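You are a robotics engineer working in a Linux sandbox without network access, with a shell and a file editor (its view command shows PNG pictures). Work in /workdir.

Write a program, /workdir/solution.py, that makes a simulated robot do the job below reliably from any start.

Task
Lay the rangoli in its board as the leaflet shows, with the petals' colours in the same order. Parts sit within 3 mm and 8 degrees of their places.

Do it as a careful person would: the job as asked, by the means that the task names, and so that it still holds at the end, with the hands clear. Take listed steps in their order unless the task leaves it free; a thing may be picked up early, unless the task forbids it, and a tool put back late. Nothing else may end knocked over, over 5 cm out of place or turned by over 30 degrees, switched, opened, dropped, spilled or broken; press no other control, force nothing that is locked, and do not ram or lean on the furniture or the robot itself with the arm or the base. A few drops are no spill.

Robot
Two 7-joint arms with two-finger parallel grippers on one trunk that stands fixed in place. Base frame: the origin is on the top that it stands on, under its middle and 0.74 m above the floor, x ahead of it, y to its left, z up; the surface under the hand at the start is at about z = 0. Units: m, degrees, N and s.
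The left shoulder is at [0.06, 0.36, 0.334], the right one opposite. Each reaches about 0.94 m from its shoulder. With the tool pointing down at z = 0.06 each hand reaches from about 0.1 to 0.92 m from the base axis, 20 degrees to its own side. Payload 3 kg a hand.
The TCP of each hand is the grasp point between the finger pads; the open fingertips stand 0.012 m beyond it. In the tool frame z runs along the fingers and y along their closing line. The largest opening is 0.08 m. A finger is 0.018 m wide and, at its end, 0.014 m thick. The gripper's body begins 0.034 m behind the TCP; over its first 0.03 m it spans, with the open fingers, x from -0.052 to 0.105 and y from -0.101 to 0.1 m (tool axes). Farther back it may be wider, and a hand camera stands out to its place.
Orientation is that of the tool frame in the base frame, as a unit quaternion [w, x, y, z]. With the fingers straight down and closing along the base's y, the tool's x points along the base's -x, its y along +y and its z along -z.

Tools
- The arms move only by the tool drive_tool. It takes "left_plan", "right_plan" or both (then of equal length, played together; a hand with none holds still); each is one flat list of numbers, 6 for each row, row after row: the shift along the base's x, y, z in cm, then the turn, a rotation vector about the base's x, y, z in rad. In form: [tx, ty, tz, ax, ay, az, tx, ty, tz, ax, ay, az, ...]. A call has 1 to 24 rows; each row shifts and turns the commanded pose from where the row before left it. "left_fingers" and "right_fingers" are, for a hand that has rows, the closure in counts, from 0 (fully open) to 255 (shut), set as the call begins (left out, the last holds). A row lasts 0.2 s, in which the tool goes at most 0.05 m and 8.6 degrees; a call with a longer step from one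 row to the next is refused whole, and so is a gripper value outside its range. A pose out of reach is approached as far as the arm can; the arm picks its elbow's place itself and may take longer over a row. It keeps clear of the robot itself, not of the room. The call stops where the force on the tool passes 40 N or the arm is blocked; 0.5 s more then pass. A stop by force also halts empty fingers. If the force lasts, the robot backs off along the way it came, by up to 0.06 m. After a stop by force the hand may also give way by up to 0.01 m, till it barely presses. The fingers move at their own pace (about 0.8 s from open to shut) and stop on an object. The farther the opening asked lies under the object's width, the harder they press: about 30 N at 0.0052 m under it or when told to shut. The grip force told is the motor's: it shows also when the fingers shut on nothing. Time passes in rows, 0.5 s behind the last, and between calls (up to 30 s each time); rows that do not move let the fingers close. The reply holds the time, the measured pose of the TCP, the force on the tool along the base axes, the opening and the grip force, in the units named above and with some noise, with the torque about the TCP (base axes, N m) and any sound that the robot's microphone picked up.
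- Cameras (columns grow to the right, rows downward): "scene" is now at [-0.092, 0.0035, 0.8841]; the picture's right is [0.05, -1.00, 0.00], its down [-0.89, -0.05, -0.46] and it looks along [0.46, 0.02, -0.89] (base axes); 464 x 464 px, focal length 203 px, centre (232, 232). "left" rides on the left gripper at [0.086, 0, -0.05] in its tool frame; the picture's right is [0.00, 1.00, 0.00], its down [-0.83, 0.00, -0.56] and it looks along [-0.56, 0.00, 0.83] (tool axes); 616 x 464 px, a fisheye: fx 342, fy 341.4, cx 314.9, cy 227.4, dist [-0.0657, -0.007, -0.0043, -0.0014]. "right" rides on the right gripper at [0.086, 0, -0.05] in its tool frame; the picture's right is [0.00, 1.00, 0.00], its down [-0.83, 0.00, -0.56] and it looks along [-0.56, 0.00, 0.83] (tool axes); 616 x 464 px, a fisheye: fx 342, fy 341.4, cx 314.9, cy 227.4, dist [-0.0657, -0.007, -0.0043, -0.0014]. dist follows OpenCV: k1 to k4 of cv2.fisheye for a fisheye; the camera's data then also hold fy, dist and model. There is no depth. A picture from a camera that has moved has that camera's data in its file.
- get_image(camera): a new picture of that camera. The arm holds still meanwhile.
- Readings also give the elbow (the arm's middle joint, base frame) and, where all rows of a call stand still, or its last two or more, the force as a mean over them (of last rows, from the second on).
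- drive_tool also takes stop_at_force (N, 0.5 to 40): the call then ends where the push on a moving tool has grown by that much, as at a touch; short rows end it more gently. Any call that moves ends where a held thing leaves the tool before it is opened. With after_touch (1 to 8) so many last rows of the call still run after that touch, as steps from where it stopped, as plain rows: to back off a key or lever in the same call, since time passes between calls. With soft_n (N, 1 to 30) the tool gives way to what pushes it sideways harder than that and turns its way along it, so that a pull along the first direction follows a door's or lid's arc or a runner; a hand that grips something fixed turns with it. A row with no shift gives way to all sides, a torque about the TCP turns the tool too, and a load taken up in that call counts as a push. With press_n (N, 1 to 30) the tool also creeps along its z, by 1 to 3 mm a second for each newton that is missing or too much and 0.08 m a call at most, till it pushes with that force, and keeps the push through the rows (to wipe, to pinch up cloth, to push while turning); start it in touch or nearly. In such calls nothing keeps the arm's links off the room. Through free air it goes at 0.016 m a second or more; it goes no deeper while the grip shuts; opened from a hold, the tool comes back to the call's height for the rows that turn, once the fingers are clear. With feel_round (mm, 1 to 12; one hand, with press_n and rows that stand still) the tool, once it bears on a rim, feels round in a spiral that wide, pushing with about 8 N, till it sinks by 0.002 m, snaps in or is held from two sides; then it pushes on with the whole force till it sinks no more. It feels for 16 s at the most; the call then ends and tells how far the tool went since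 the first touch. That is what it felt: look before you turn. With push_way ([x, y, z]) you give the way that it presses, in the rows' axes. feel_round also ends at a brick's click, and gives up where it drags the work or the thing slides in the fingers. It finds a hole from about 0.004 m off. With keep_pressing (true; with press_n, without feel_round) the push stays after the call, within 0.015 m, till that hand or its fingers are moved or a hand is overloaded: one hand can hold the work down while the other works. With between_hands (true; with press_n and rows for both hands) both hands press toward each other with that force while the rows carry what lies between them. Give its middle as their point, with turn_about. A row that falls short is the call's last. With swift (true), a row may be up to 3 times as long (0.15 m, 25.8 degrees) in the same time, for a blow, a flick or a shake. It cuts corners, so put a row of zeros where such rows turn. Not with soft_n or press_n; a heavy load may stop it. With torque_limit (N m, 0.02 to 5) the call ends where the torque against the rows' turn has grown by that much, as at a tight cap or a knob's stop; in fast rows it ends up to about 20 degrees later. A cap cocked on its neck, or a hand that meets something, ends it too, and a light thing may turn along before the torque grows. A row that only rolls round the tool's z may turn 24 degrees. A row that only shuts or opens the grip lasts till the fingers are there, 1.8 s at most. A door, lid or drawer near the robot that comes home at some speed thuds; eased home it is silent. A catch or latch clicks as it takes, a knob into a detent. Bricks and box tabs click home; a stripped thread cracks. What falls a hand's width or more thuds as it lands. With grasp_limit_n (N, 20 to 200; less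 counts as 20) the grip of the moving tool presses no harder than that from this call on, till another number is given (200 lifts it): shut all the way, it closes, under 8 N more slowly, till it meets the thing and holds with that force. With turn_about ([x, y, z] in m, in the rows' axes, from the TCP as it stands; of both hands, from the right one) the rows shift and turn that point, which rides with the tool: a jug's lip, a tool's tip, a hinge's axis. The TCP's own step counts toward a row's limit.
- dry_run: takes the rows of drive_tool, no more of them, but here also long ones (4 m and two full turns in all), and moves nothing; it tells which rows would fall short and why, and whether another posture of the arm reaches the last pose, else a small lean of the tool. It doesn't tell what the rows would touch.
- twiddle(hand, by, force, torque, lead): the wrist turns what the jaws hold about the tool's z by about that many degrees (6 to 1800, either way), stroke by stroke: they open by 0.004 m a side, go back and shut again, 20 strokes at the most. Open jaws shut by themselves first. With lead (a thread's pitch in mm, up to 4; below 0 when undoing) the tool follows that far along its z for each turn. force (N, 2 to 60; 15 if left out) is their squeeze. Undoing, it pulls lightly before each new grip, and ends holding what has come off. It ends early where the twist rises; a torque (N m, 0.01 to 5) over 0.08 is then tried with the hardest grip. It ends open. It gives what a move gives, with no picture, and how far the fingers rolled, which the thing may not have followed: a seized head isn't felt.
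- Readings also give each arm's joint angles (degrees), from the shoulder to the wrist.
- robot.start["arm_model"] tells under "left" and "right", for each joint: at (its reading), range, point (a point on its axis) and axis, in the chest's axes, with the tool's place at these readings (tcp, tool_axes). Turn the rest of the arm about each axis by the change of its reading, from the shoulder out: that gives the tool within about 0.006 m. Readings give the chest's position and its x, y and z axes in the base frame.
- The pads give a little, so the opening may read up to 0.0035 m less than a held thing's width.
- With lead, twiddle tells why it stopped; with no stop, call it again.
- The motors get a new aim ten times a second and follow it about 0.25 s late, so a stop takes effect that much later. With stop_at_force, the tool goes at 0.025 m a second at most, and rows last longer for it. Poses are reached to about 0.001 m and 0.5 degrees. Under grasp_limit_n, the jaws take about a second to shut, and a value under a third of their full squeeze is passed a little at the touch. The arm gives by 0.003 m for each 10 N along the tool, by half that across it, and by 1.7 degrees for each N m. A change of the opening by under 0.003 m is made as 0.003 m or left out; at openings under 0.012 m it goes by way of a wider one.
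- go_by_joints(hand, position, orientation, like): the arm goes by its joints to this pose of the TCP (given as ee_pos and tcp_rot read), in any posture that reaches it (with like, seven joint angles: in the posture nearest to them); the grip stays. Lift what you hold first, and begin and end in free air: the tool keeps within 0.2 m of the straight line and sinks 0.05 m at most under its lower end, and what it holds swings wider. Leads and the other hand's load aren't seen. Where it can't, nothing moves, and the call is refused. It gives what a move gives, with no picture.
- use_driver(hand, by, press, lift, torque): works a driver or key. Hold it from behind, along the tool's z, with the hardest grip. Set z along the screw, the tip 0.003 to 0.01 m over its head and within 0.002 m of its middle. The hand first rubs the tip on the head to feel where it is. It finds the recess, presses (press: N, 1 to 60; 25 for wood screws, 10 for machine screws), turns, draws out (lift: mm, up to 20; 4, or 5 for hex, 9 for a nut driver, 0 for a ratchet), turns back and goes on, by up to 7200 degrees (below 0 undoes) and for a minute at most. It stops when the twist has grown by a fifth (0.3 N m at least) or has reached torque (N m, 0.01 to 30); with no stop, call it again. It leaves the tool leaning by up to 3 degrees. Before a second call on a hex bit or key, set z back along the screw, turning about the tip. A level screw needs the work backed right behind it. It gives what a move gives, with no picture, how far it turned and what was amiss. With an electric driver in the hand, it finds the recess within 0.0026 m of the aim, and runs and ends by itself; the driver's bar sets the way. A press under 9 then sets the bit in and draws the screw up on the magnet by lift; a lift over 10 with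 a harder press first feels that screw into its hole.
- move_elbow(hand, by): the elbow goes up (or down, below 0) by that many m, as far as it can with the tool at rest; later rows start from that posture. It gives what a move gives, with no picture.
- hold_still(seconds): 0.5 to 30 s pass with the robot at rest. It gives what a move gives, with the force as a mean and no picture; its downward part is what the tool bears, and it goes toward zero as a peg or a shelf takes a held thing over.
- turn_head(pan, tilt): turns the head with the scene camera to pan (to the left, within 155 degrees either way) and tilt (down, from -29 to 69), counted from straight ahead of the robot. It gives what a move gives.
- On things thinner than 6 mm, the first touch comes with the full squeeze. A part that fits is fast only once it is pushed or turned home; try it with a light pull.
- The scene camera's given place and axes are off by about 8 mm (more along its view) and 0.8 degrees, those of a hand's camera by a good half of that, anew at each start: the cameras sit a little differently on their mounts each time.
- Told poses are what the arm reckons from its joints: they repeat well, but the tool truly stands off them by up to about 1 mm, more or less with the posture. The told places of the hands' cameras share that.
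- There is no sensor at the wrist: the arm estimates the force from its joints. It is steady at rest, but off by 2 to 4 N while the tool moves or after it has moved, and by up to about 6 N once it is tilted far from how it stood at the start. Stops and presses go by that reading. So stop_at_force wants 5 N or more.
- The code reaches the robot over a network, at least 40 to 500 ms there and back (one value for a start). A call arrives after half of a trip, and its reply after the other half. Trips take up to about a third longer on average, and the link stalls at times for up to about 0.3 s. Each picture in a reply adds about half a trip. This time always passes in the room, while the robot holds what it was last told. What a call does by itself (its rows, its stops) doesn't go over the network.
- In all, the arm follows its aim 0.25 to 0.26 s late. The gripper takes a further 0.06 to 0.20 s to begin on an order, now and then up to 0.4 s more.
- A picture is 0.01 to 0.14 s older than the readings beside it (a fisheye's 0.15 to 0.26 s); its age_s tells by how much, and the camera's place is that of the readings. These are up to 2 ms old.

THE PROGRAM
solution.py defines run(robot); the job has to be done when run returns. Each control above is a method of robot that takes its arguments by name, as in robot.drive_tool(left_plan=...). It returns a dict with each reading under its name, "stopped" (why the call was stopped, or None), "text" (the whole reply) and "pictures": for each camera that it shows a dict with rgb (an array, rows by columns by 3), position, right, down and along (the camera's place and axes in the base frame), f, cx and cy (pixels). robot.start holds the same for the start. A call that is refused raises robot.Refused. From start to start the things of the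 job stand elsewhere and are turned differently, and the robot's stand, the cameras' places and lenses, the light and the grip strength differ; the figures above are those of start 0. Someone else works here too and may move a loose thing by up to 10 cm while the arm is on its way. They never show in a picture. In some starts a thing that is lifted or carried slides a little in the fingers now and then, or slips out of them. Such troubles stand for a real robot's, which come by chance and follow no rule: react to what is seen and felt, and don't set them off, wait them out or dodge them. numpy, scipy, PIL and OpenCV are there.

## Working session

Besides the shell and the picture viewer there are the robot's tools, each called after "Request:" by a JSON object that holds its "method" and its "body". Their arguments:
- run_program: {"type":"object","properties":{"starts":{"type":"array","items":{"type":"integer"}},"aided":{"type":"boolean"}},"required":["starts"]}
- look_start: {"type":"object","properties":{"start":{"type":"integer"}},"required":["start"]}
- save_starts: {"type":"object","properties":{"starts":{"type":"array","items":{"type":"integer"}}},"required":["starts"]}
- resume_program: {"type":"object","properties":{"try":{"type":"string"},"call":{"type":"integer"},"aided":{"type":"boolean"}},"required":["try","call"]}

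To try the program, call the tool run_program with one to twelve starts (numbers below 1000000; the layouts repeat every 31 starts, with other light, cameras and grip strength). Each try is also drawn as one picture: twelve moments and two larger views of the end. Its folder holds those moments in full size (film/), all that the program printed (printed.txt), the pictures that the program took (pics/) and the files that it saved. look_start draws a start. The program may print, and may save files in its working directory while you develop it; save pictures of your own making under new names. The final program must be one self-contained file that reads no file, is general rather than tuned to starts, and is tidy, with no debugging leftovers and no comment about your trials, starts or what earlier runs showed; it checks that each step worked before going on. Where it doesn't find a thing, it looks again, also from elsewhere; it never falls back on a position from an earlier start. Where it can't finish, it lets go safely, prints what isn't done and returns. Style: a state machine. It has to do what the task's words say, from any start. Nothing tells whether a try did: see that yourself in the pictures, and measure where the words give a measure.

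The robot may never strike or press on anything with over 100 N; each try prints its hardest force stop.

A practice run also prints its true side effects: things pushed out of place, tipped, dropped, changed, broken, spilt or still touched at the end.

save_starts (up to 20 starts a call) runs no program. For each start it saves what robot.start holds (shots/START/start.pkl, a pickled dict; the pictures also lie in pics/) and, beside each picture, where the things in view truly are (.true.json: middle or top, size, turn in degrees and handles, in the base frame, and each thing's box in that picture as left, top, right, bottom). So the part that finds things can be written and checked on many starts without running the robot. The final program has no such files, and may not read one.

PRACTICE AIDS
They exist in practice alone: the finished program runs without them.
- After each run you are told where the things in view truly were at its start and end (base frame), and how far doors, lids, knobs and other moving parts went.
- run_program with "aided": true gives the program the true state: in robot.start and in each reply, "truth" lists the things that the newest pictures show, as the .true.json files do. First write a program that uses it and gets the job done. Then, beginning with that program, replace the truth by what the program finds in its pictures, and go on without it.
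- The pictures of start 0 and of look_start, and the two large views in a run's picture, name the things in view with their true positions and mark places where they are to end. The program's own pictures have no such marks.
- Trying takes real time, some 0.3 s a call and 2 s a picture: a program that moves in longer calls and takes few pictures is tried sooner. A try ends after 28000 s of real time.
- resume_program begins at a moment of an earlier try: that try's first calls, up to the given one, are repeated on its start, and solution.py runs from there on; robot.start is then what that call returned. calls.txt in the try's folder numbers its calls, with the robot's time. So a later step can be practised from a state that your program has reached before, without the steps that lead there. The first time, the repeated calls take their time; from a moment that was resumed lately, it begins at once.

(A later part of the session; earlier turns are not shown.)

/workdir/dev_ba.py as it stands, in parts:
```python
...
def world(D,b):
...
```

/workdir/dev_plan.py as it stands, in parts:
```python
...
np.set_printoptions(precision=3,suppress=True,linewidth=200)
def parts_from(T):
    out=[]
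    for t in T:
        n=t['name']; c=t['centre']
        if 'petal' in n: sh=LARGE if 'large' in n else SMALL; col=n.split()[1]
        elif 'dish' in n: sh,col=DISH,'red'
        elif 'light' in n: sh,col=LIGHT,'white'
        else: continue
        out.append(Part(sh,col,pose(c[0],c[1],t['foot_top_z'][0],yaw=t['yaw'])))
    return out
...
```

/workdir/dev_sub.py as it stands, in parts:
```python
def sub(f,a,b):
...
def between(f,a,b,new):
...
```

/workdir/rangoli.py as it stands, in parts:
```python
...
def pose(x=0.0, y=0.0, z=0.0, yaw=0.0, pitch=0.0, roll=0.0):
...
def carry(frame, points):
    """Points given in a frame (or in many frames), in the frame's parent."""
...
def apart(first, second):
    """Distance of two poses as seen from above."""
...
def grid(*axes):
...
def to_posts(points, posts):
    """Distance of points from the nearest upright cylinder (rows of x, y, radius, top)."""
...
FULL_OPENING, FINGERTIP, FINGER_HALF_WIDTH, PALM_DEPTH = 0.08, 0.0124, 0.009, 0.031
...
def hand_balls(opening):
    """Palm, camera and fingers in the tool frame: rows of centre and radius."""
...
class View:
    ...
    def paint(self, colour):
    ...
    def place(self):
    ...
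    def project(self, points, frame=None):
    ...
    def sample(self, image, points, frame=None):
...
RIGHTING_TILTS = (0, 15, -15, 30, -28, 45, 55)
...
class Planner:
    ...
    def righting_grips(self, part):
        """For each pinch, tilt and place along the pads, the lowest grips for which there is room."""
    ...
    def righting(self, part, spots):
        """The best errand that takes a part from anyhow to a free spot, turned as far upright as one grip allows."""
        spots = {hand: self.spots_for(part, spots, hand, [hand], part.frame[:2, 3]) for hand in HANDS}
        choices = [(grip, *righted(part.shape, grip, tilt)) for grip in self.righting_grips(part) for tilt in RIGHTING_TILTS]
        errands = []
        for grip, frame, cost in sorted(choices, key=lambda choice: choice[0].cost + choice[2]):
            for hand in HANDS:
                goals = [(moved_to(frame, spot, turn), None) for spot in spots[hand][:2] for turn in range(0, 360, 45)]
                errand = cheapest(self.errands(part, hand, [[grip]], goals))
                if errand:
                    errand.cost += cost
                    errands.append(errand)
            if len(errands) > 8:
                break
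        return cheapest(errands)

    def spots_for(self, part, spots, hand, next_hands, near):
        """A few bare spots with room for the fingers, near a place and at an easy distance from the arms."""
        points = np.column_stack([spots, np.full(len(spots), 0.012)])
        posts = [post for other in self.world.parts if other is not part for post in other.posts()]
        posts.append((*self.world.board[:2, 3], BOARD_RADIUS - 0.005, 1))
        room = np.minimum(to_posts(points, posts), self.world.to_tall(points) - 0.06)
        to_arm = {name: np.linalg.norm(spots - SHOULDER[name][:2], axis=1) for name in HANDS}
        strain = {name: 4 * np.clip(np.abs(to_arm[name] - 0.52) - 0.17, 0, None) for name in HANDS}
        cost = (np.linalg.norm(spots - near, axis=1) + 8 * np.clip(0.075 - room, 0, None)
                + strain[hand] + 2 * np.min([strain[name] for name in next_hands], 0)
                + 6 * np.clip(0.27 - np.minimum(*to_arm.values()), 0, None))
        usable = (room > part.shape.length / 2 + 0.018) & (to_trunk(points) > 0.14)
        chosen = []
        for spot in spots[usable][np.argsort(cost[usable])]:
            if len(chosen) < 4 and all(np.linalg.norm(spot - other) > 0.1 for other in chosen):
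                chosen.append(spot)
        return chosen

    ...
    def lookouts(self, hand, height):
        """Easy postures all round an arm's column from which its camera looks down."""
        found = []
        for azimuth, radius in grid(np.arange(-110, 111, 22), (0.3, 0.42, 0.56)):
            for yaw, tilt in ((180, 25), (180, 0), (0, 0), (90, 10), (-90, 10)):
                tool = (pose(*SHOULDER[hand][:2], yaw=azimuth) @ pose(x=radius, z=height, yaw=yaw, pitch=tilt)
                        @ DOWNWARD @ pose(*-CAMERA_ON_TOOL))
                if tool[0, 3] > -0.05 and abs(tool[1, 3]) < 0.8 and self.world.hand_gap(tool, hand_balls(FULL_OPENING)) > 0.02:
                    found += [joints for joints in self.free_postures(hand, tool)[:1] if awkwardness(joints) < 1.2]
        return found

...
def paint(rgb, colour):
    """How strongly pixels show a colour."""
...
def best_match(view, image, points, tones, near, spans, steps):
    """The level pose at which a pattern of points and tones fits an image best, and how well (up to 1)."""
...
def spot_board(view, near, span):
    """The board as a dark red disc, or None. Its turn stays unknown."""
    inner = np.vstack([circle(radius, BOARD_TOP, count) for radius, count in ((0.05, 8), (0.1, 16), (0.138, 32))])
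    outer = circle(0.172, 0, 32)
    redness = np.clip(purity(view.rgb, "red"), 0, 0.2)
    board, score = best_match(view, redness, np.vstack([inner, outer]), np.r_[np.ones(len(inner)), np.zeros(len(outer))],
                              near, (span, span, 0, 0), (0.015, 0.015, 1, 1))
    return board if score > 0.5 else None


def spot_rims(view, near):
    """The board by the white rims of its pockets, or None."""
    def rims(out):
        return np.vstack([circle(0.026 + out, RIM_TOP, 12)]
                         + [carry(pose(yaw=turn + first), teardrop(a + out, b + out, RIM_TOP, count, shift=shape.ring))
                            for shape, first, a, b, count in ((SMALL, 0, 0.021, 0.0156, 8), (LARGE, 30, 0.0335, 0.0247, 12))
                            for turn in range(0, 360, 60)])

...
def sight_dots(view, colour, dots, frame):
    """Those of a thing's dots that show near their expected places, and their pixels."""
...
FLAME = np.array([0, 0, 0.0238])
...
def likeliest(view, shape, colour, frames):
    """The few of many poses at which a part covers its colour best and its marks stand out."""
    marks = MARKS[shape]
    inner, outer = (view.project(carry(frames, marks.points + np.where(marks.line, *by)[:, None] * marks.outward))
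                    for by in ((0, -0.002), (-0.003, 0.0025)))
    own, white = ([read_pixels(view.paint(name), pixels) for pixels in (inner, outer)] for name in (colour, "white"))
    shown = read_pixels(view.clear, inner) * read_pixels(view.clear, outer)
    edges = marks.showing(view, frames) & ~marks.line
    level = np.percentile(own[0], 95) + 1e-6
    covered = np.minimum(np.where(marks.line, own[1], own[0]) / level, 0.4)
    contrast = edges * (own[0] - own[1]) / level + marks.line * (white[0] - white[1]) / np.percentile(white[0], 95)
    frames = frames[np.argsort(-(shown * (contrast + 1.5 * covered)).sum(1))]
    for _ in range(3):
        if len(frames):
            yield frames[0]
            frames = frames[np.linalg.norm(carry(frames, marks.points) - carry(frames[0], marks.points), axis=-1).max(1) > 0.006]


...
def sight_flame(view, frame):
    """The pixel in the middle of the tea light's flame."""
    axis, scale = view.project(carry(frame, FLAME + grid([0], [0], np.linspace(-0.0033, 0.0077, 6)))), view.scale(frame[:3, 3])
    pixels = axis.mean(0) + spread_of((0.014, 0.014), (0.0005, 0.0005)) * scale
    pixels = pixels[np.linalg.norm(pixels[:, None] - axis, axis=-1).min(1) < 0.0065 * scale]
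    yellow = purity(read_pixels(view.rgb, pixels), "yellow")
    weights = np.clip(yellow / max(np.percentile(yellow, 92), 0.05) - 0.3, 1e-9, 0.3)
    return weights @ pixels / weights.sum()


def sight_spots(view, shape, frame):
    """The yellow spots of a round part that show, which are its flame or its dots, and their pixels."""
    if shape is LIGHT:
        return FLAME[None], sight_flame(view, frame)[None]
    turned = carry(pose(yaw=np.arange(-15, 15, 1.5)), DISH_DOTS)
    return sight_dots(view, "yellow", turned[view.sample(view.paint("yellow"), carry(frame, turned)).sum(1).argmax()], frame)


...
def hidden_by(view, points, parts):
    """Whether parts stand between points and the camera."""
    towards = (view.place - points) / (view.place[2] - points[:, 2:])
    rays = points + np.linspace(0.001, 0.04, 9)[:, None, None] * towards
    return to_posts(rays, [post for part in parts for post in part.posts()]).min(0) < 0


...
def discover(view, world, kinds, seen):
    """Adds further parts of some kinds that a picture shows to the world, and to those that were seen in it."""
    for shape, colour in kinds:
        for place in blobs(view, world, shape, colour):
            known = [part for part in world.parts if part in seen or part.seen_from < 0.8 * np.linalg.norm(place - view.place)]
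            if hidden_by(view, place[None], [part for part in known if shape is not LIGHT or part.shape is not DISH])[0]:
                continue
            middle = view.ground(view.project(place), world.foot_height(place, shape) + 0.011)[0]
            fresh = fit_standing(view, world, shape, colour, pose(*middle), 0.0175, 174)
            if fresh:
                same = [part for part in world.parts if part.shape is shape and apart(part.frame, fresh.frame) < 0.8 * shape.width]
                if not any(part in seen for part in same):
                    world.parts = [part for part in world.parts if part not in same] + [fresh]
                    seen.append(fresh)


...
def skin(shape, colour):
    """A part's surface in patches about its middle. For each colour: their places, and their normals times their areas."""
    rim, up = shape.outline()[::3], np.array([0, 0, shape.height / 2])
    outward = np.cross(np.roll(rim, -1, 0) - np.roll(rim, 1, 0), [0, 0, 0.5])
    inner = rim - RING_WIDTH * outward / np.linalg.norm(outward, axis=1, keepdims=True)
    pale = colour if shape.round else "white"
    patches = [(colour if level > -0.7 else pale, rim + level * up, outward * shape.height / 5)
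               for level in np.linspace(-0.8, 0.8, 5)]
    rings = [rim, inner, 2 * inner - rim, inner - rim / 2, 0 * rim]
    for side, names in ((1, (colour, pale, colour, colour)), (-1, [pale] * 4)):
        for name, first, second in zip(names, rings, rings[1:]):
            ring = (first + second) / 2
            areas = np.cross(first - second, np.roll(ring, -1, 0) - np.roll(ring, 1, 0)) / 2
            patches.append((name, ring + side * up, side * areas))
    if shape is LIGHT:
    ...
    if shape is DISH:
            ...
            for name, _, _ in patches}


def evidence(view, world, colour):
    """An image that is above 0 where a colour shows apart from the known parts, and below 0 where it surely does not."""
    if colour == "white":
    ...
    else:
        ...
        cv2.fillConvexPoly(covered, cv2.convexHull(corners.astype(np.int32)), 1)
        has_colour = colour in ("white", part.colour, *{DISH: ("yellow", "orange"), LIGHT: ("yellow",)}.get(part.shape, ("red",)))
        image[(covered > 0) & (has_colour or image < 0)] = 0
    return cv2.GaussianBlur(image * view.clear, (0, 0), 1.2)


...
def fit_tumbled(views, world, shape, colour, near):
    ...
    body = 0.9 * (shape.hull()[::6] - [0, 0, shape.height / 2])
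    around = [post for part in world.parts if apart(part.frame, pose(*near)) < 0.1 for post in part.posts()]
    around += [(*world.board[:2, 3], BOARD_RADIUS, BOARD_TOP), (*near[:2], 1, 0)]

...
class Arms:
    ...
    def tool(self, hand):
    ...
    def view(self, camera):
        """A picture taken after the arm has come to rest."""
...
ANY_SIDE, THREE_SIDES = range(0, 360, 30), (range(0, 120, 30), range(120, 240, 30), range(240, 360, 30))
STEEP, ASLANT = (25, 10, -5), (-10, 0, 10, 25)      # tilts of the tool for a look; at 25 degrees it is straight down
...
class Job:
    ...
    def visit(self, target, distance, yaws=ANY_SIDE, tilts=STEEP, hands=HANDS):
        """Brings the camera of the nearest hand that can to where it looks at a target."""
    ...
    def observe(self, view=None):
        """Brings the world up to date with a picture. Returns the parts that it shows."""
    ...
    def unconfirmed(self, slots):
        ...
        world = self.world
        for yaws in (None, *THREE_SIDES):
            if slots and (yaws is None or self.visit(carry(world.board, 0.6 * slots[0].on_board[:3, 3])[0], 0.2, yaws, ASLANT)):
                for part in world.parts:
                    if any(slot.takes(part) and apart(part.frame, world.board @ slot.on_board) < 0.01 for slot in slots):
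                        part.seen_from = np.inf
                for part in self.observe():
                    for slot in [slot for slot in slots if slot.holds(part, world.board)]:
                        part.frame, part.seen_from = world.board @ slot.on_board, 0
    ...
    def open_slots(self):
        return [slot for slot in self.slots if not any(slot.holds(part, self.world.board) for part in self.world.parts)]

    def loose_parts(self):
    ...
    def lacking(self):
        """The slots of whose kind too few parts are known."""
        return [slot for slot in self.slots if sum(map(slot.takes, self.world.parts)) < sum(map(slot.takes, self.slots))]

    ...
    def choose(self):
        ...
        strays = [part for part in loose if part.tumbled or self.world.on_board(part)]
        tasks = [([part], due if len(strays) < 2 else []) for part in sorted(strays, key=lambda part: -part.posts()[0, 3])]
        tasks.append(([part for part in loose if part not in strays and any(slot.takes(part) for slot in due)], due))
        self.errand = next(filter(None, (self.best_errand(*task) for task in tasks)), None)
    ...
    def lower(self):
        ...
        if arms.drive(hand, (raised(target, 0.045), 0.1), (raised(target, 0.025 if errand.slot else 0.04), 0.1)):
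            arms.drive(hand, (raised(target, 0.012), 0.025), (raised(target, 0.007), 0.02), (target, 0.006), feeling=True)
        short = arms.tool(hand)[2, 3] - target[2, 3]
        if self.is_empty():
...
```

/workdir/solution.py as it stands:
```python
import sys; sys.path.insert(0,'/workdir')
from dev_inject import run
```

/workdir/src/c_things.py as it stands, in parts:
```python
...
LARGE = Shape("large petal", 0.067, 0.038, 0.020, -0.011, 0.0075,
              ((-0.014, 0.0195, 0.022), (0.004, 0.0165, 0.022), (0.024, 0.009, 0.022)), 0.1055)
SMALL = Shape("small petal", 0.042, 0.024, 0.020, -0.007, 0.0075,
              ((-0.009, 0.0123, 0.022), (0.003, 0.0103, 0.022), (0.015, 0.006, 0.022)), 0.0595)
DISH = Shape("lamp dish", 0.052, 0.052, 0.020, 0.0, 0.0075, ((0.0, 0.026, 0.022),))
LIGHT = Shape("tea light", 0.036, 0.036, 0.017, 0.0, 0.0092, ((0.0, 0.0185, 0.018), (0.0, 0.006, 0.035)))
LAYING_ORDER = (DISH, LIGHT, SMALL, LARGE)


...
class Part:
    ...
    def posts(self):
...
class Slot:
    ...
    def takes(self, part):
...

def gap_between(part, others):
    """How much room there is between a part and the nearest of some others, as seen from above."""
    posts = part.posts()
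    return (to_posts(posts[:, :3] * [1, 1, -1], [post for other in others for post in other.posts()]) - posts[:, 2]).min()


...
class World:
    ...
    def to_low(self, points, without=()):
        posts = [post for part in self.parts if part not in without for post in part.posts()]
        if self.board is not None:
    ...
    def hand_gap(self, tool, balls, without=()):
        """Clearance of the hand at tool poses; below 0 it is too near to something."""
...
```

```bash
cd /workdir; cat > dev_e.py <<'E'
from dev_sub import *
sub('c_things.py','LAYING_ORDER = (DISH, LIGHT, SMALL, LARGE)\n','')
sub('dev_plan.py','def parts_from','LAYING_ORDER=(DISH,LIGHT,SMALL,LARGE)\ndef parts_from')
sub('c_things.py','''    posts = part.posts()
    return (to_posts(posts[:, :3] * [1, 1, -1], [post for other in others for post in other.posts()]) - posts[:, 2]).min()
''','''    posts = part.posts()
    return (to_posts(posts[:, :3] * [1, 1, 0], posts_of(others)) - posts[:, 2]).min()
''')
sub('c_things.py','def gap_between(','''def posts_of(parts):
    return [post for part in parts for post in part.posts()]


def gap_between(''')
sub('c_things.py','posts = [post for part in self.parts if part not in without for post in part.posts()]','posts = posts_of(part for part in self.parts if part not in without)')
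sub('e_planner.py','posts = [post for other in self.world.parts if other is not part for post in other.posts()]','posts = posts_of(other for other in self.world.parts if other is not part)')
sub('g_parts.py','to_posts(rays, [post for part in parts for post in part.posts()])','to_posts(rays, posts_of(parts))')
sub('g_tumbled.py','[post for part in world.parts if apart(part.frame, pose(*near)) < 0.1 for post in part.posts()]','posts_of(part for part in world.parts if apart(part.frame, pose(*near)) < 0.1)')
sub('e_planner.py','''tilt)) for grip in self.righting_grips(part) for tilt in RIGHTING_TILTS]''','''tilt))
                   for grip in self.righting_grips(part) for tilt in RIGHTING_TILTS]''')
sub('e_planner.py','''                if tool[0, 3] > -0.05 and abs(tool[1, 3]) < 0.8 and self.world.hand_gap(tool, hand_balls(FULL_OPENING)) > 0.02:
''','''                over_table = tool[0, 3] > -0.05 and abs(tool[1, 3]) < 0.8
                if over_table and self.world.hand_gap(tool, hand_balls(FULL_OPENING)) > 0.02:
''')
sub('f_board.py','''    board, score = best_match(view, redness, np.vstack([inner, outer]), np.r_[np.ones(len(inner)), np.zeros(len(outer))],
                              near, (span''','''    board, score = best_match(view, redness, np.vstack([inner, outer]),
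                              np.r_[np.ones(len(inner)), np.zeros(len(outer))], near,
                              (span''')
sub('f_board.py','''    def rims(out):
''','''    pockets = (SMALL, 0, 0.021, 0.0156, 8), (LARGE, 30, 0.0335, 0.0247, 12)

    def rims(out):
''')
sub('f_board.py','''count in ((SMALL, 0, 0.021, 0.0156, 8), (LARGE, 30, 0.0335, 0.0247, 12))
                            for turn''','''count in pockets for turn''')
sub('g_parts.py','''            frames = frames[np.linalg.norm(carry(frames, marks.points) - carry(frames[0], marks.points), axis=-1).max(1) > 0.006]
''','''            points = carry(frames, marks.points)
            frames = frames[np.linalg.norm(points - points[0], axis=-1).max(1) > 0.006]
''')
sub('g_parts.py','''    axis, scale = view.project(carry(frame, FLAME + grid([0], [0], np.linspace(-0.0033, 0.0077, 6)))), view.scale(frame[:3, 3])
''','''    axis = view.project(carry(frame, FLAME + grid([0], [0], np.linspace(-0.0033, 0.0077, 6))))
    scale = view.scale(frame[:3, 3])
''')
sub('g_parts.py','''    return sight_dots(view, "yellow", turned[view.sample(view.paint("yellow"), carry(frame, turned)).sum(1).argmax()], frame)
''','''    yellowest = view.sample(view.paint("yellow"), carry(frame, turned)).sum(1).argmax()
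    return sight_dots(view, "yellow", turned[yellowest], frame)
''')
sub('g_parts.py','''            known = [part for part in world.parts if part in seen or part.seen_from < 0.8 * np.linalg.norm(place - view.place)]
            if hidden_by(view, place[None], [part for part in known if shape is not LIGHT or part.shape is not DISH])[0]:
''','''            known = [part for part in world.parts if (shape is not LIGHT or part.shape is not DISH)
                     and (part in seen or part.seen_from < 0.8 * np.linalg.norm(place - view.place))]
            if hidden_by(view, place[None], known)[0]:
''')
sub('g_parts.py','''if part.shape is shape and apart(part.frame, fresh.frame) < 0.8 * shape.width]''','''
                        if part.shape is shape and apart(part.frame, fresh.frame) < 0.8 * shape.width]''')
sub('g_parts.py','same = [part for part in world.parts \n','same = [part for part in world.parts\n')
sub('g_tumbled.py','''"""A part's surface in patches about its middle. For each colour: their places, and their normals times their areas."""''','''"""A part's surface in patches about its middle. For each colour: their places, and their normals times areas."""''')
sub('g_tumbled.py','''"""An image that is above 0 where a colour shows apart from the known parts, and below 0 where it surely does not."""''','''"""An image: above 0 where a colour shows apart from the known parts, below 0 where it surely does not."""''')
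sub('g_tumbled.py','''        has_colour = colour in ("white", part.colour, *{DISH: ("yellow", "orange"), LIGHT: ("yellow",)}.get(part.shape, ("red",)))
        image[(covered > 0) & (has_colour or image < 0)] = 0
''','''        tinges = {DISH: ("yellow", "orange"), LIGHT: ("yellow",)}.get(part.shape, ("red",))
        image[(covered > 0) & (colour in ("white", part.colour, *tinges) or image < 0)] = 0
''')
f='i_job.py'
between(f,'        for yaws in (None, *THREE_SIDES):','                for part in self.observe():','''        for yaws in (None, *THREE_SIDES):
            places = [world.board @ slot.on_board for slot in slots]
            if slots and (yaws is None or self.visit((0.4 * world.board + 0.6 * places[0])[:3, 3], 0.2, yaws, ASLANT)):
                for part in world.parts:
                    if any(slot.takes(part) and apart(part.frame, place) < 0.01 for slot, place in zip(slots, places)):
                        part.seen_from = np.inf
''')
sub(f,'''        return [slot for slot in self.slots if sum(map(slot.takes, self.world.parts)) < sum(map(slot.takes, self.slots))]''','''        return [slot for slot in self.slots
                if sum(map(slot.takes, self.world.parts)) < sum(map(slot.takes, self.slots))]''')
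sub(f,'''        tasks = [([part], due if len(strays) < 2 else []) for part in sorted(strays, key=lambda part: -part.posts()[0, 3])]
''','''        strays.sort(key=lambda part: -part.posts()[0, 3])
        tasks = [([part], due if len(strays) < 2 else []) for part in strays]
''')
sub(f,'''(target, 0.006), feeling=True)''','''(target, 0.006),
                       feeling=True)''')
E
python3 dev_e.py; sh build.sh; awk 'length>120 {print FILENAME": "FNR": "$0}' src/*.py; python3 -c "import rangoli"; cp /tmp/stub_run.py solution.py; cat solution.py; grep -n -i -E "start[0-9 ]|trial|earlier|debug|TODO" rangoli.py
```

```text
import sys; sys.path.insert(0,'/workdir')
from dev_run import run
890:            between = start + share * (goal - start)
1001:        trials = misfit(frame @ pose(*((change + step * np.eye(7, 6)) * spread).T)).reshape(7, -1)
1002:        error, slopes = trials[6], (trials[:6] - trials[6]) / step
1015:        frame = adjust(near, lambda trial: view.project(carry(trial, dots)) - pixels, spread)
1218:        def misfit(trial):
1219:            return ((view.project(carry(trial, points)) - found) * across).sum(-1)
1250:    for start in likeliest(view, shape, colour, frames):
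```

```bash
cd /workdir; cp rangoli.py solution.py; cp rangoli.py /tmp/v3.py
```

```text
(no output)
```

Request:
{"method": "run_program", "body": {"starts": [43,44,45,46,47,48,49,50,51,52,53,54]}}

```text
start 43: the program ran to its end; ended at 577 s after 342 calls; force stops 0; side effects: none; picture: runs/025_start43/film.png
truly, at the start (base frame, m): rangoli board middle [0.343, 0.018, 0.012], turned -91.0 degrees; small yellow petal middle [0.282, -0.194, 0.01], turned -129.0 degrees; small green petal middle [0.11, -0.031, 0.01], turned -126.0 degrees; small yellow petal middle [0.122, -0.162, 0.01], turned 103.0 degrees; small green petal middle [0.174, -0.281, 0.01], turned -130.0 degrees; small yellow petal middle [0.548, -0.319, 0.01], turned 128.0 degrees; small green petal middle [0.277, -0.482, 0.01], turned 21.0 degrees; large pink petal middle [0.362, 0.459, 0.01], turned 151.0 degrees; large orange petal middle [0.098, 0.185, 0.01], turned -86.0 degrees; large blue petal middle [0.335, 0.351, 0.01], turned 151.0 degrees; large pink petal middle [0.214, 0.262, 0.01], turned -96.0 degrees; large orange petal middle [0.464, 0.367, 0.01], turned 61.0 degrees; large blue petal middle [0.379, 0.246, 0.01], turned -60.0 degrees; lamp dish middle [0.352, -0.353, 0.01], turned -170.0 degrees; tea light middle [0.37, -0.251, 0.017], turned 116.0 degrees; leaflet middle [0.622, 0.001, 0.133], turned -91.0 degrees
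truly, at the end (base frame, m): rangoli board middle [0.342, 0.018, 0.012], turned -91.0 degrees; small yellow petal middle [0.341, -0.042, 0.027], turned -91.0 degrees; small green petal middle [0.343, 0.078, 0.027], turned 89.0 degrees; small yellow petal middle [0.395, 0.047, 0.027], turned 30.0 degrees; small green petal middle [0.291, -0.012, 0.027], turned -150.0 degrees; small yellow petal middle [0.291, 0.048, 0.027], turned 149.0 degrees; small green petal middle [0.393, -0.013, 0.027], turned -30.0 degrees; large pink petal middle [0.291, 0.11, 0.027], turned 119.0 degrees; large orange petal middle [0.236, 0.019, 0.027], turned 180.0 degrees; large blue petal middle [0.288, -0.073, 0.027], turned -121.0 degrees; large pink petal middle [0.394, -0.075, 0.027], turned -61.0 degrees; large orange petal middle [0.448, 0.016, 0.027], turned 0.0 degrees; large blue petal middle [0.397, 0.108, 0.027], turned 59.0 degrees; lamp dish middle [0.342, 0.017, 0.027], turned -150.0 degrees; tea light middle [0.342, 0.017, 0.048], turned 129.0 degrees; yellow mould cover middle [0.32, -1.02, 0.011], turned -90.0 degrees
The leaflet's petals, anticlockwise: green, yellow, green, yellow, green, yellow, orange, blue, pink, orange, blue, pink
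To be laid: yellow small petal, red lamp dish, white tea light, green small petal, green small petal, yellow small petal, green small petal, yellow small petal, orange large petal, blue large petal, blue large petal, pink large petal, pink large petal, orange large petal
The red lamp dish has caught on something
Laid: the red lamp dish in the middle
Laid: the white tea light in the middle
Laid: the yellow small petal at -60 degrees
Laid: the yellow small petal at 60 degrees
Laid: the yellow small petal at 180 degrees
Laid: the green small petal at 0 degrees
The green small petal has been set aside for a better grip
Laid: the green small petal at -120 degrees
The green small petal has been set aside for a better grip
Laid: the green small petal at 120 degrees
Laid: the orange large petal at 30 degrees
Laid: the blue large petal at 90 degrees
Laid: the blue large petal at -90 degrees
Laid: the orange large petal at -150 degrees
Laid: the pink large petal at 150 degrees
The pink large petal has been set aside for a better grip
Laid: the pink large petal at -30 degrees
The rangoli is laid

start 44: the program ran to its end; ended at 635 s after 398 calls; force stops 0; side effects: none; picture: runs/025_start44/film.png
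truly, at the start (base frame, m): rangoli board middle [0.357, -0.234, 0.012], turned -95.0 degrees; small yellow petal middle [0.245, -0.578, 0.01], turned 48.0 degrees; small green petal middle [0.429, -0.461, 0.01], turned 55.0 degrees; small yellow petal middle [0.493, -0.442, 0.01], turned -114.0 degrees; small green petal middle [0.418, -0.587, 0.01], turned 10.0 degrees; small yellow petal middle [0.473, -0.672, 0.01], turned -121.0 degrees; small green petal middle [0.321, -0.743, 0.01], turned -39.0 degrees; large pink petal middle [0.159, 0.208, 0.01], turned -1.0 degrees; large orange petal middle [0.513, 0.147, 0.01], turned 37.0 degrees; large blue petal middle [0.354, -0.004, 0.01], turned 33.0 degrees; large pink petal middle [0.271, 0.107, 0.01], turned -55.0 degrees; large orange petal middle [0.54, 0.009, 0.01], turned 61.0 degrees; large blue petal middle [0.175, 0.042, 0.01], turned -133.0 degrees; lamp dish middle [0.22, -0.475, 0.01], turned -31.0 degrees; tea light middle [0.118, -0.624, 0.017], turned -180.0 degrees; leaflet middle [0.661, -0.309, 0.133], turned -95.0 degrees
truly, at the end (base frame, m): rangoli board middle [0.357, -0.234, 0.012], turned -95.0 degrees; small yellow petal middle [0.308, -0.2, 0.027], turned 145.0 degrees; small green petal middle [0.362, -0.175, 0.027], turned 85.0 degrees; small yellow petal middle [0.351, -0.294, 0.027], turned -95.0 degrees; small green petal middle [0.405, -0.268, 0.027], turned -35.0 degrees; small yellow petal middle [0.411, -0.209, 0.027], turned 24.0 degrees; small green petal middle [0.304, -0.259, 0.027], turned -154.0 degrees; large pink petal middle [0.401, -0.33, 0.027], turned -66.0 degrees; large orange petal middle [0.251, -0.225, 0.027], turned 175.0 degrees; large blue petal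 middle [0.418, -0.148, 0.027], turned 55.0 degrees; large pink petal middle [0.313, -0.138, 0.027], turned 115.0 degrees; large orange petal middle [0.463, -0.244, 0.027], turned -5.0 degrees; large blue petal middle [0.296, -0.32, 0.027], turned -125.0 degrees; lamp dish middle [0.358, -0.234, 0.027], turned -32.0 degrees; tea light middle [0.358, -0.234, 0.048], turned -40.0 degrees
The leaflet's petals, anticlockwise: green, yellow, green, yellow, green, yellow, orange, blue, pink, orange, blue, pink
To be laid: green small petal, green small petal, yellow small petal, yellow small petal, red lamp dish, green small petal, orange large petal, blue large petal, white tea light, yellow small petal, blue large petal, pink large petal, pink large petal, orange large petal
Laid: the red lamp dish in the middle
The white tea light has been set aside for a better grip
The white tea light is not where it was
Laid: the white tea light in the middle
Laid: the yellow small petal at 60 degrees
Laid: the green small petal at 0 degrees
Laid: the green small petal at 120 degrees
Laid: the green small petal at -120 degrees
The yellow small petal has been set aside for a better grip
Laid: the yellow small petal at 180 degrees
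The yellow small petal has been set aside for a better grip
Laid: the yellow small petal at -60 degrees
Laid: the orange large petal at 30 degrees
Laid: the blue large petal at 90 degrees
Laid: the orange large petal at -150 degrees
Laid: the blue large petal at -90 degrees
Laid: the pink large petal at 150 degrees
The pink large petal has been set aside for a better grip
Laid: the pink large petal at -30 degrees
The rangoli is laid

start 45: the program ran to its end; ended at 550 s after 313 calls; force stops 0; side effects: none; picture: runs/025_start45/film.png
truly, at the start (base frame, m): rangoli board middle [0.265, 0.039, 0.012], turned -99.0 degrees; small yellow petal middle [0.266, -0.244, 0.01], turned 12.0 degrees; small green petal middle [0.43, -0.397, 0.01], turned -171.0 degrees; small yellow petal middle [0.108, -0.198, 0.01], turned -49.0 degrees; small green petal middle [0.266, -0.439, 0.01], turned 129.0 degrees; small yellow petal middle [0.189, -0.271, 0.01], turned -158.0 degrees; small green petal middle [0.371, -0.283, 0.01], turned 131.0 degrees; large pink petal middle [0.279, 0.392, 0.01], turned 91.0 degrees; large orange petal middle [0.272, 0.281, 0.01], turned -79.0 degrees; large blue petal middle [0.387, 0.376, 0.01], turned 179.0 degrees; large pink petal middle [0.423, 0.307, 0.01], turned 32.0 degrees; large orange petal middle [0.496, 0.417, 0.01], turned 117.0 degrees; large blue petal middle [0.387, 0.494, 0.01], turned -153.0 degrees; lamp dish middle [0.486, -0.201, 0.01], turned 174.0 degrees; tea light middle [0.341, -0.199, 0.017], turned -52.0 degrees; leaflet middle [0.607, 0.081, 0.133], turned -91.0 degrees
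truly, at the end (base frame, m): rangoli board middle [0.265, 0.039, 0.012], turned -99.0 degrees; small yellow petal middle [0.256, -0.021, 0.027], turned -99.0 degrees; small green petal middle [0.209, 0.017, 0.027], turned -159.0 degrees; small yellow petal middle [0.219, 0.076, 0.027], turned 141.0 degrees; small green petal middle [0.275, 0.097, 0.027], turned 80.0 degrees; small yellow petal middle [0.321, 0.059, 0.027], turned 21.0 degrees; small green petal middle [0.312, 0.001, 0.027], turned -39.0 degrees; large pink petal middle [0.303, -0.061, 0.027], turned -70.0 degrees; large orange petal middle [0.37, 0.021, 0.027], turned -10.0 degrees; large blue petal middle [0.332, 0.12, 0.027], turned 51.0 degrees; large pink petal middle [0.229, 0.137, 0.027], turned 110.0 degrees; large orange petal middle [0.161, 0.056, 0.027], turned 171.0 degrees; large blue petal middle [0.198, -0.043, 0.027], turned -130.0 degrees; lamp dish middle [0.265, 0.038, 0.027], turned 168.0 degrees; tea light middle [0.264, 0.038, 0.048], turned -41.0 degrees; blue mould cover middle [0.285, -0.97, 0.011], turned -90.0 degrees
The leaflet's petals, anticlockwise: green, yellow, green, yellow, green, yellow, orange, blue, pink, orange, blue, pink
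To be laid: red lamp dish, white tea light, green small petal, green small petal, green small petal, yellow small petal, yellow small petal, yellow small petal, orange large petal, orange large petal, blue large petal, blue large petal, pink large petal, pink large petal
The red lamp dish is not where it was
Laid: the red lamp dish in the middle
Laid: the white tea light in the middle
Laid: the yellow small petal at -60 degrees
Laid: the green small petal at 0 degrees
Laid: the yellow small petal at 60 degrees
Laid: the green small petal at -120 degrees
Laid: the yellow small petal at 180 degrees
The green small petal has been set aside for a better grip
Laid: the green small petal at 120 degrees
Laid: the orange large petal at 30 degrees
Laid: the pink large petal at 150 degrees
Laid: the pink large petal at -30 degrees
Laid: the blue large petal at -90 degrees
Laid: the blue large petal at 90 degrees
Laid: the orange large petal at -150 degrees
The rangoli is laid

start 46: the program ran to its end; ended at 509 s after 297 calls; force stops 0; side effects: none; picture: runs/025_start46/film.png
truly, at the start (base frame, m): rangoli board middle [0.387, 0.002, 0.012], turned 88.0 degrees; small yellow petal middle [0.377, -0.227, 0.01], turned 21.0 degrees; small green petal middle [0.284, -0.281, 0.01], turned 121.0 degrees; small yellow petal middle [0.464, -0.345, 0.01], turned 47.0 degrees; small green petal middle [0.44, -0.236, 0.01], turned -122.0 degrees; small yellow petal middle [0.207, -0.422, 0.01], turned 164.0 degrees; small green petal middle [0.184, -0.139, 0.01], turned -162.0 degrees; large pink petal middle [0.102, 0.191, 0.01], turned -84.0 degrees; large orange petal middle [0.407, 0.238, 0.01], turned -145.0 degrees; large blue petal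 middle [0.389, 0.364, 0.01], turned 146.0 degrees; large pink petal middle [0.248, 0.218, 0.01], turned -120.0 degrees; large orange petal middle [0.534, 0.279, 0.01], turned 67.0 degrees; large blue petal middle [0.355, 0.493, 0.01], turned 100.0 degrees; lamp dish middle [0.367, -0.352, 0.01], turned -179.0 degrees; tea light middle [0.187, -0.234, 0.017], turned 157.0 degrees; leaflet middle [0.672, -0.035, 0.133], turned -88.0 degrees
truly, at the end (base frame, m): rangoli board middle [0.387, 0.002, 0.012], turned 88.0 degrees; small yellow petal middle [0.44, 0.029, 0.027], turned 28.0 degrees; small green petal middle [0.389, 0.061, 0.027], turned 87.0 degrees; small yellow petal middle [0.337, 0.034, 0.027], turned 148.0 degrees; small green petal middle [0.437, -0.03, 0.027], turned -32.0 degrees; small yellow petal middle [0.385, -0.058, 0.027], turned -93.0 degrees; small green petal middle [0.335, -0.026, 0.027], turned -152.0 degrees; large pink petal middle [0.436, -0.093, 0.027], turned -62.0 degrees; large orange petal middle [0.493, -0.003, 0.027], turned -3.0 degrees; large blue petal middle [0.443, 0.09, 0.027], turned 58.0 degrees; large pink petal middle [0.338, 0.095, 0.027], turned 118.0 degrees; large orange petal middle [0.282, 0.006, 0.027], turned 178.0 degrees; large blue petal middle [0.33, -0.087, 0.027], turned -122.0 degrees; lamp dish middle [0.387, 0.002, 0.027], turned -155.0 degrees; tea light middle [0.388, 0.002, 0.048], turned -173.0 degrees; blue mould cover middle [0.285, -1.02, 0.011], turned -90.0 degrees
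The leaflet's petals, anticlockwise: green, yellow, green, yellow, green, yellow, orange, blue, pink, orange, blue, pink
To be laid: green small petal, yellow small petal, red lamp dish, white tea light, green small petal, yellow small petal, yellow small petal, green small petal, orange large petal, orange large petal, blue large petal, blue large petal, pink large petal, pink large petal
Laid: the red lamp dish in the middle
Laid: the white tea light in the middle
Laid: the green small petal at -120 degrees
Laid: the yellow small petal at 60 degrees
Laid: the green small petal at 0 degrees
Laid: the green small petal at 120 degrees
Laid: the yellow small petal at 180 degrees
The yellow small petal has been set aside for a better grip
Laid: the yellow small petal at -60 degrees
Laid: the pink large petal at 150 degrees
Laid: the orange large petal at 30 degrees
Laid: the blue large petal at 90 degrees
Laid: the orange large petal at -150 degrees
Laid: the pink large petal at -30 degrees
Laid: the blue large petal at -90 degrees
The rangoli is laid

start 47: the program ran to its end; ended at 653 s after 339 calls; force stops 0; side effects: none; picture: runs/025_start47/film.png
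truly, at the start (base frame, m): rangoli board middle [0.344, -0.253, 0.012], turned -87.0 degrees; small yellow petal middle [0.292, -0.648, 0.01], turned 87.0 degrees; small green petal middle [0.267, -0.459, 0.01], turned -143.0 degrees; small yellow petal middle [0.355, -0.728, 0.01], turned -42.0 degrees; small green petal middle [0.506, -0.506, 0.01], turned -142.0 degrees; small yellow petal middle [0.373, -0.464, 0.01], turned 35.0 degrees; small green petal middle [0.129, -0.627, 0.01], turned 52.0 degrees; large pink petal middle [0.285, -0.009, 0.01], turned -81.0 degrees; large orange petal middle [0.394, 0.261, 0.01], turned 60.0 degrees; large blue petal middle [0.128, 0.079, 0.01], turned 0.0 degrees; large pink petal middle [0.476, -0.009, 0.01], turned 75.0 degrees; large orange petal middle [0.389, 0.055, 0.01], turned 92.0 degrees; large blue petal middle [0.314, 0.143, 0.01], turned -64.0 degrees; lamp dish middle [0.458, -0.578, 0.01], turned 99.0 degrees; tea light middle [0.284, -0.573, 0.017], turned 83.0 degrees; leaflet middle [0.666, -0.252, 0.133], turned -94.0 degrees
truly, at the end (base frame, m): rangoli board middle [0.344, -0.253, 0.012], turned -87.0 degrees; small yellow petal middle [0.291, -0.226, 0.027], turned 152.0 degrees; small green petal middle [0.294, -0.285, 0.027], turned -147.0 degrees; small yellow petal middle [0.394, -0.22, 0.027], turned 33.0 degrees; small green petal middle [0.397, -0.28, 0.027], turned -27.0 degrees; small yellow petal middle [0.347, -0.312, 0.027], turned -88.0 degrees; small green petal middle [0.341, -0.193, 0.027], turned 93.0 degrees; large pink petal middle [0.4, -0.342, 0.027], turned -58.0 degrees; large orange petal middle [0.239, -0.258, 0.027], turned -178.0 degrees; large blue petal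 middle [0.392, -0.159, 0.027], turned 62.0 degrees; large pink petal middle [0.287, -0.164, 0.027], turned 122.0 degrees; large orange petal middle [0.449, -0.248, 0.027], turned 3.0 degrees; large blue petal middle [0.295, -0.346, 0.027], turned -117.0 degrees; lamp dish middle [0.344, -0.253, 0.027], turned 140.0 degrees; tea light middle [0.344, -0.253, 0.048], turned 180.0 degrees
The leaflet's petals, anticlockwise: green, yellow, green, yellow, green, yellow, orange, blue, pink, orange, blue, pink
To be laid: red lamp dish, green small petal, white tea light, green small petal, green small petal, yellow small petal, yellow small petal, yellow small petal, orange large petal, pink large petal, pink large petal, blue large petal, blue large petal, orange large petal
Laid: the red lamp dish in the middle
The white tea light has been set aside for a better grip
Laid: the white tea light in the middle
Laid: the yellow small petal at 60 degrees
Laid: the green small petal at 0 degrees
Laid: the yellow small petal at 180 degrees
Laid: the green small petal at 120 degrees
The yellow small petal has been set aside for a better grip
Laid: the yellow small petal at -60 degrees
Laid: the green small petal at -120 degrees
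Laid: the orange large petal at 30 degrees
Laid: the pink large petal at 150 degrees
Laid: the pink large petal at -30 degrees
Laid: the orange large petal at -150 degrees
Laid: the blue large petal at 90 degrees
Laid: the blue large petal at -90 degrees
The rangoli is laid

start 48: the program ran to its end; ended at 670 s after 402 calls; force stops 0; side effects: none; picture: runs/025_start48/film.png
truly, at the start (base frame, m): rangoli board middle [0.365, -0.25, 0.012], turned -90.0 degrees; small yellow petal middle [0.236, -0.703, 0.01], turned 145.0 degrees; small green petal middle [0.139, -0.529, 0.01], turned 55.0 degrees; small yellow petal middle [0.285, -0.461, 0.01], turned 19.0 degrees; small green petal middle [0.596, -0.544, 0.01], turned 172.0 degrees; small yellow petal middle [0.149, -0.263, 0.01], turned -12.0 degrees; small green petal middle [0.287, -0.534, 0.01], turned -13.0 degrees; large pink petal middle [0.538, -0.007, 0.01], turned -82.0 degrees; large orange petal middle [0.273, 0.053, 0.01], turned 98.0 degrees; large blue petal middle [0.369, 0.286, 0.01], turned 172.0 degrees; large pink petal middle [0.101, 0.008, 0.01], turned -147.0 degrees; large orange petal middle [0.365, -0.039, 0.01], turned -26.0 degrees; large blue petal middle [0.609, 0.143, 0.01], turned -83.0 degrees; lamp dish middle [0.503, -0.463, 0.01], turned 136.0 degrees; tea light middle [0.388, -0.505, 0.017], turned 52.0 degrees; leaflet middle [0.681, -0.27, 0.133], turned -89.0 degrees
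truly, at the end (base frame, m): rangoli board middle [0.365, -0.25, 0.012], turned -90.0 degrees; small yellow petal middle [0.416, -0.221, 0.027], turned 30.0 degrees; small green petal middle [0.364, -0.191, 0.027], turned 90.0 degrees; small yellow petal middle [0.313, -0.221, 0.027], turned 150.0 degrees; small green petal middle [0.313, -0.28, 0.027], turned -150.0 degrees; small yellow petal middle [0.365, -0.309, 0.027], turned -90.0 degrees; small green petal middle [0.416, -0.28, 0.027], turned -29.0 degrees; large pink petal middle [0.312, -0.16, 0.027], turned 121.0 degrees; large orange petal middle [0.259, -0.25, 0.027], turned -180.0 degrees; large blue petal middle [0.418, -0.159, 0.027], turned 60.0 degrees; large pink petal middle [0.418, -0.342, 0.027], turned -60.0 degrees; large orange petal middle [0.47, -0.25, 0.027], turned 1.0 degrees; large blue petal middle [0.312, -0.342, 0.027], turned -119.0 degrees; lamp dish middle [0.365, -0.25, 0.027], turned 167.0 degrees; tea light middle [0.364, -0.25, 0.048], turned 46.0 degrees
The leaflet's petals, anticlockwise: green, yellow, green, yellow, green, yellow, orange, blue, pink, orange, blue, pink
To be laid: red lamp dish, green small petal, white tea light, green small petal, green small petal, yellow small petal, yellow small petal, yellow small petal, orange large petal, orange large petal, pink large petal, pink large petal, blue large petal, blue large petal
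Laid: the red lamp dish in the middle
Laid: the white tea light in the middle
The fingers have not got hold of the yellow small petal
Laid: the yellow small petal at 60 degrees
Laid: the green small petal at 0 degrees
Laid: the green small petal at 120 degrees
Laid: the yellow small petal at 180 degrees
The green small petal has been set aside for a better grip
Laid: the green small petal at -120 degrees
The yellow small petal has to be taken in another way
The yellow small petal has been set aside for a better grip
Laid: the yellow small petal at -60 degrees
Laid: the orange large petal at 30 degrees
Laid: the blue large petal at 90 degrees
Laid: the pink large petal at 150 degrees
Laid: the orange large petal at -150 degrees
Laid: the blue large petal at -90 degrees
The pink large petal has been set aside for a better grip
Laid: the pink large petal at -30 degrees
The yellow small petal at -60 degrees is not seen to lie right
The rangoli has to be mended
Laid: the yellow small petal at -60 degrees
The rangoli is laid

start 49: the program ran to its end; ended at 660 s after 367 calls; force stops 0; side effects: none; picture: runs/025_start49/film.png
truly, at the start (base frame, m): rangoli board middle [0.326, -0.22, 0.012], turned 90.0 degrees; small green petal middle [0.336, -0.524, 0.01], turned -126.0 degrees; small yellow petal middle [0.282, -0.516, 0.01], turned 94.0 degrees; small green petal middle [0.227, -0.566, 0.01], turned -128.0 degrees; small yellow petal middle [0.435, -0.534, 0.01], turned -86.0 degrees; small green petal middle [0.404, -0.415, 0.01], turned -35.0 degrees; large pink petal middle [0.542, 0.155, 0.01], turned -65.0 degrees; large orange petal middle [0.14, 0.008, 0.01], turned 66.0 degrees; large blue petal middle [0.123, 0.166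, 0.01], turned 135.0 degrees; large pink petal middle [0.302, 0.057, 0.01], turned 129.0 degrees; large orange petal middle [0.47, 0.097, 0.01], turned 92.0 degrees; large blue petal middle [0.504, 0.0, 0.01], turned -18.0 degrees; lamp dish middle [0.567, -0.571, 0.01], turned 144.0 degrees; tea light middle [0.529, -0.648, 0.017], turned 3.0 degrees; leaflet middle [0.67, -0.205, 0.133], turned -94.0 degrees; enamel mug middle [0.68, 0.27, 0.04], turned -78.0 degrees
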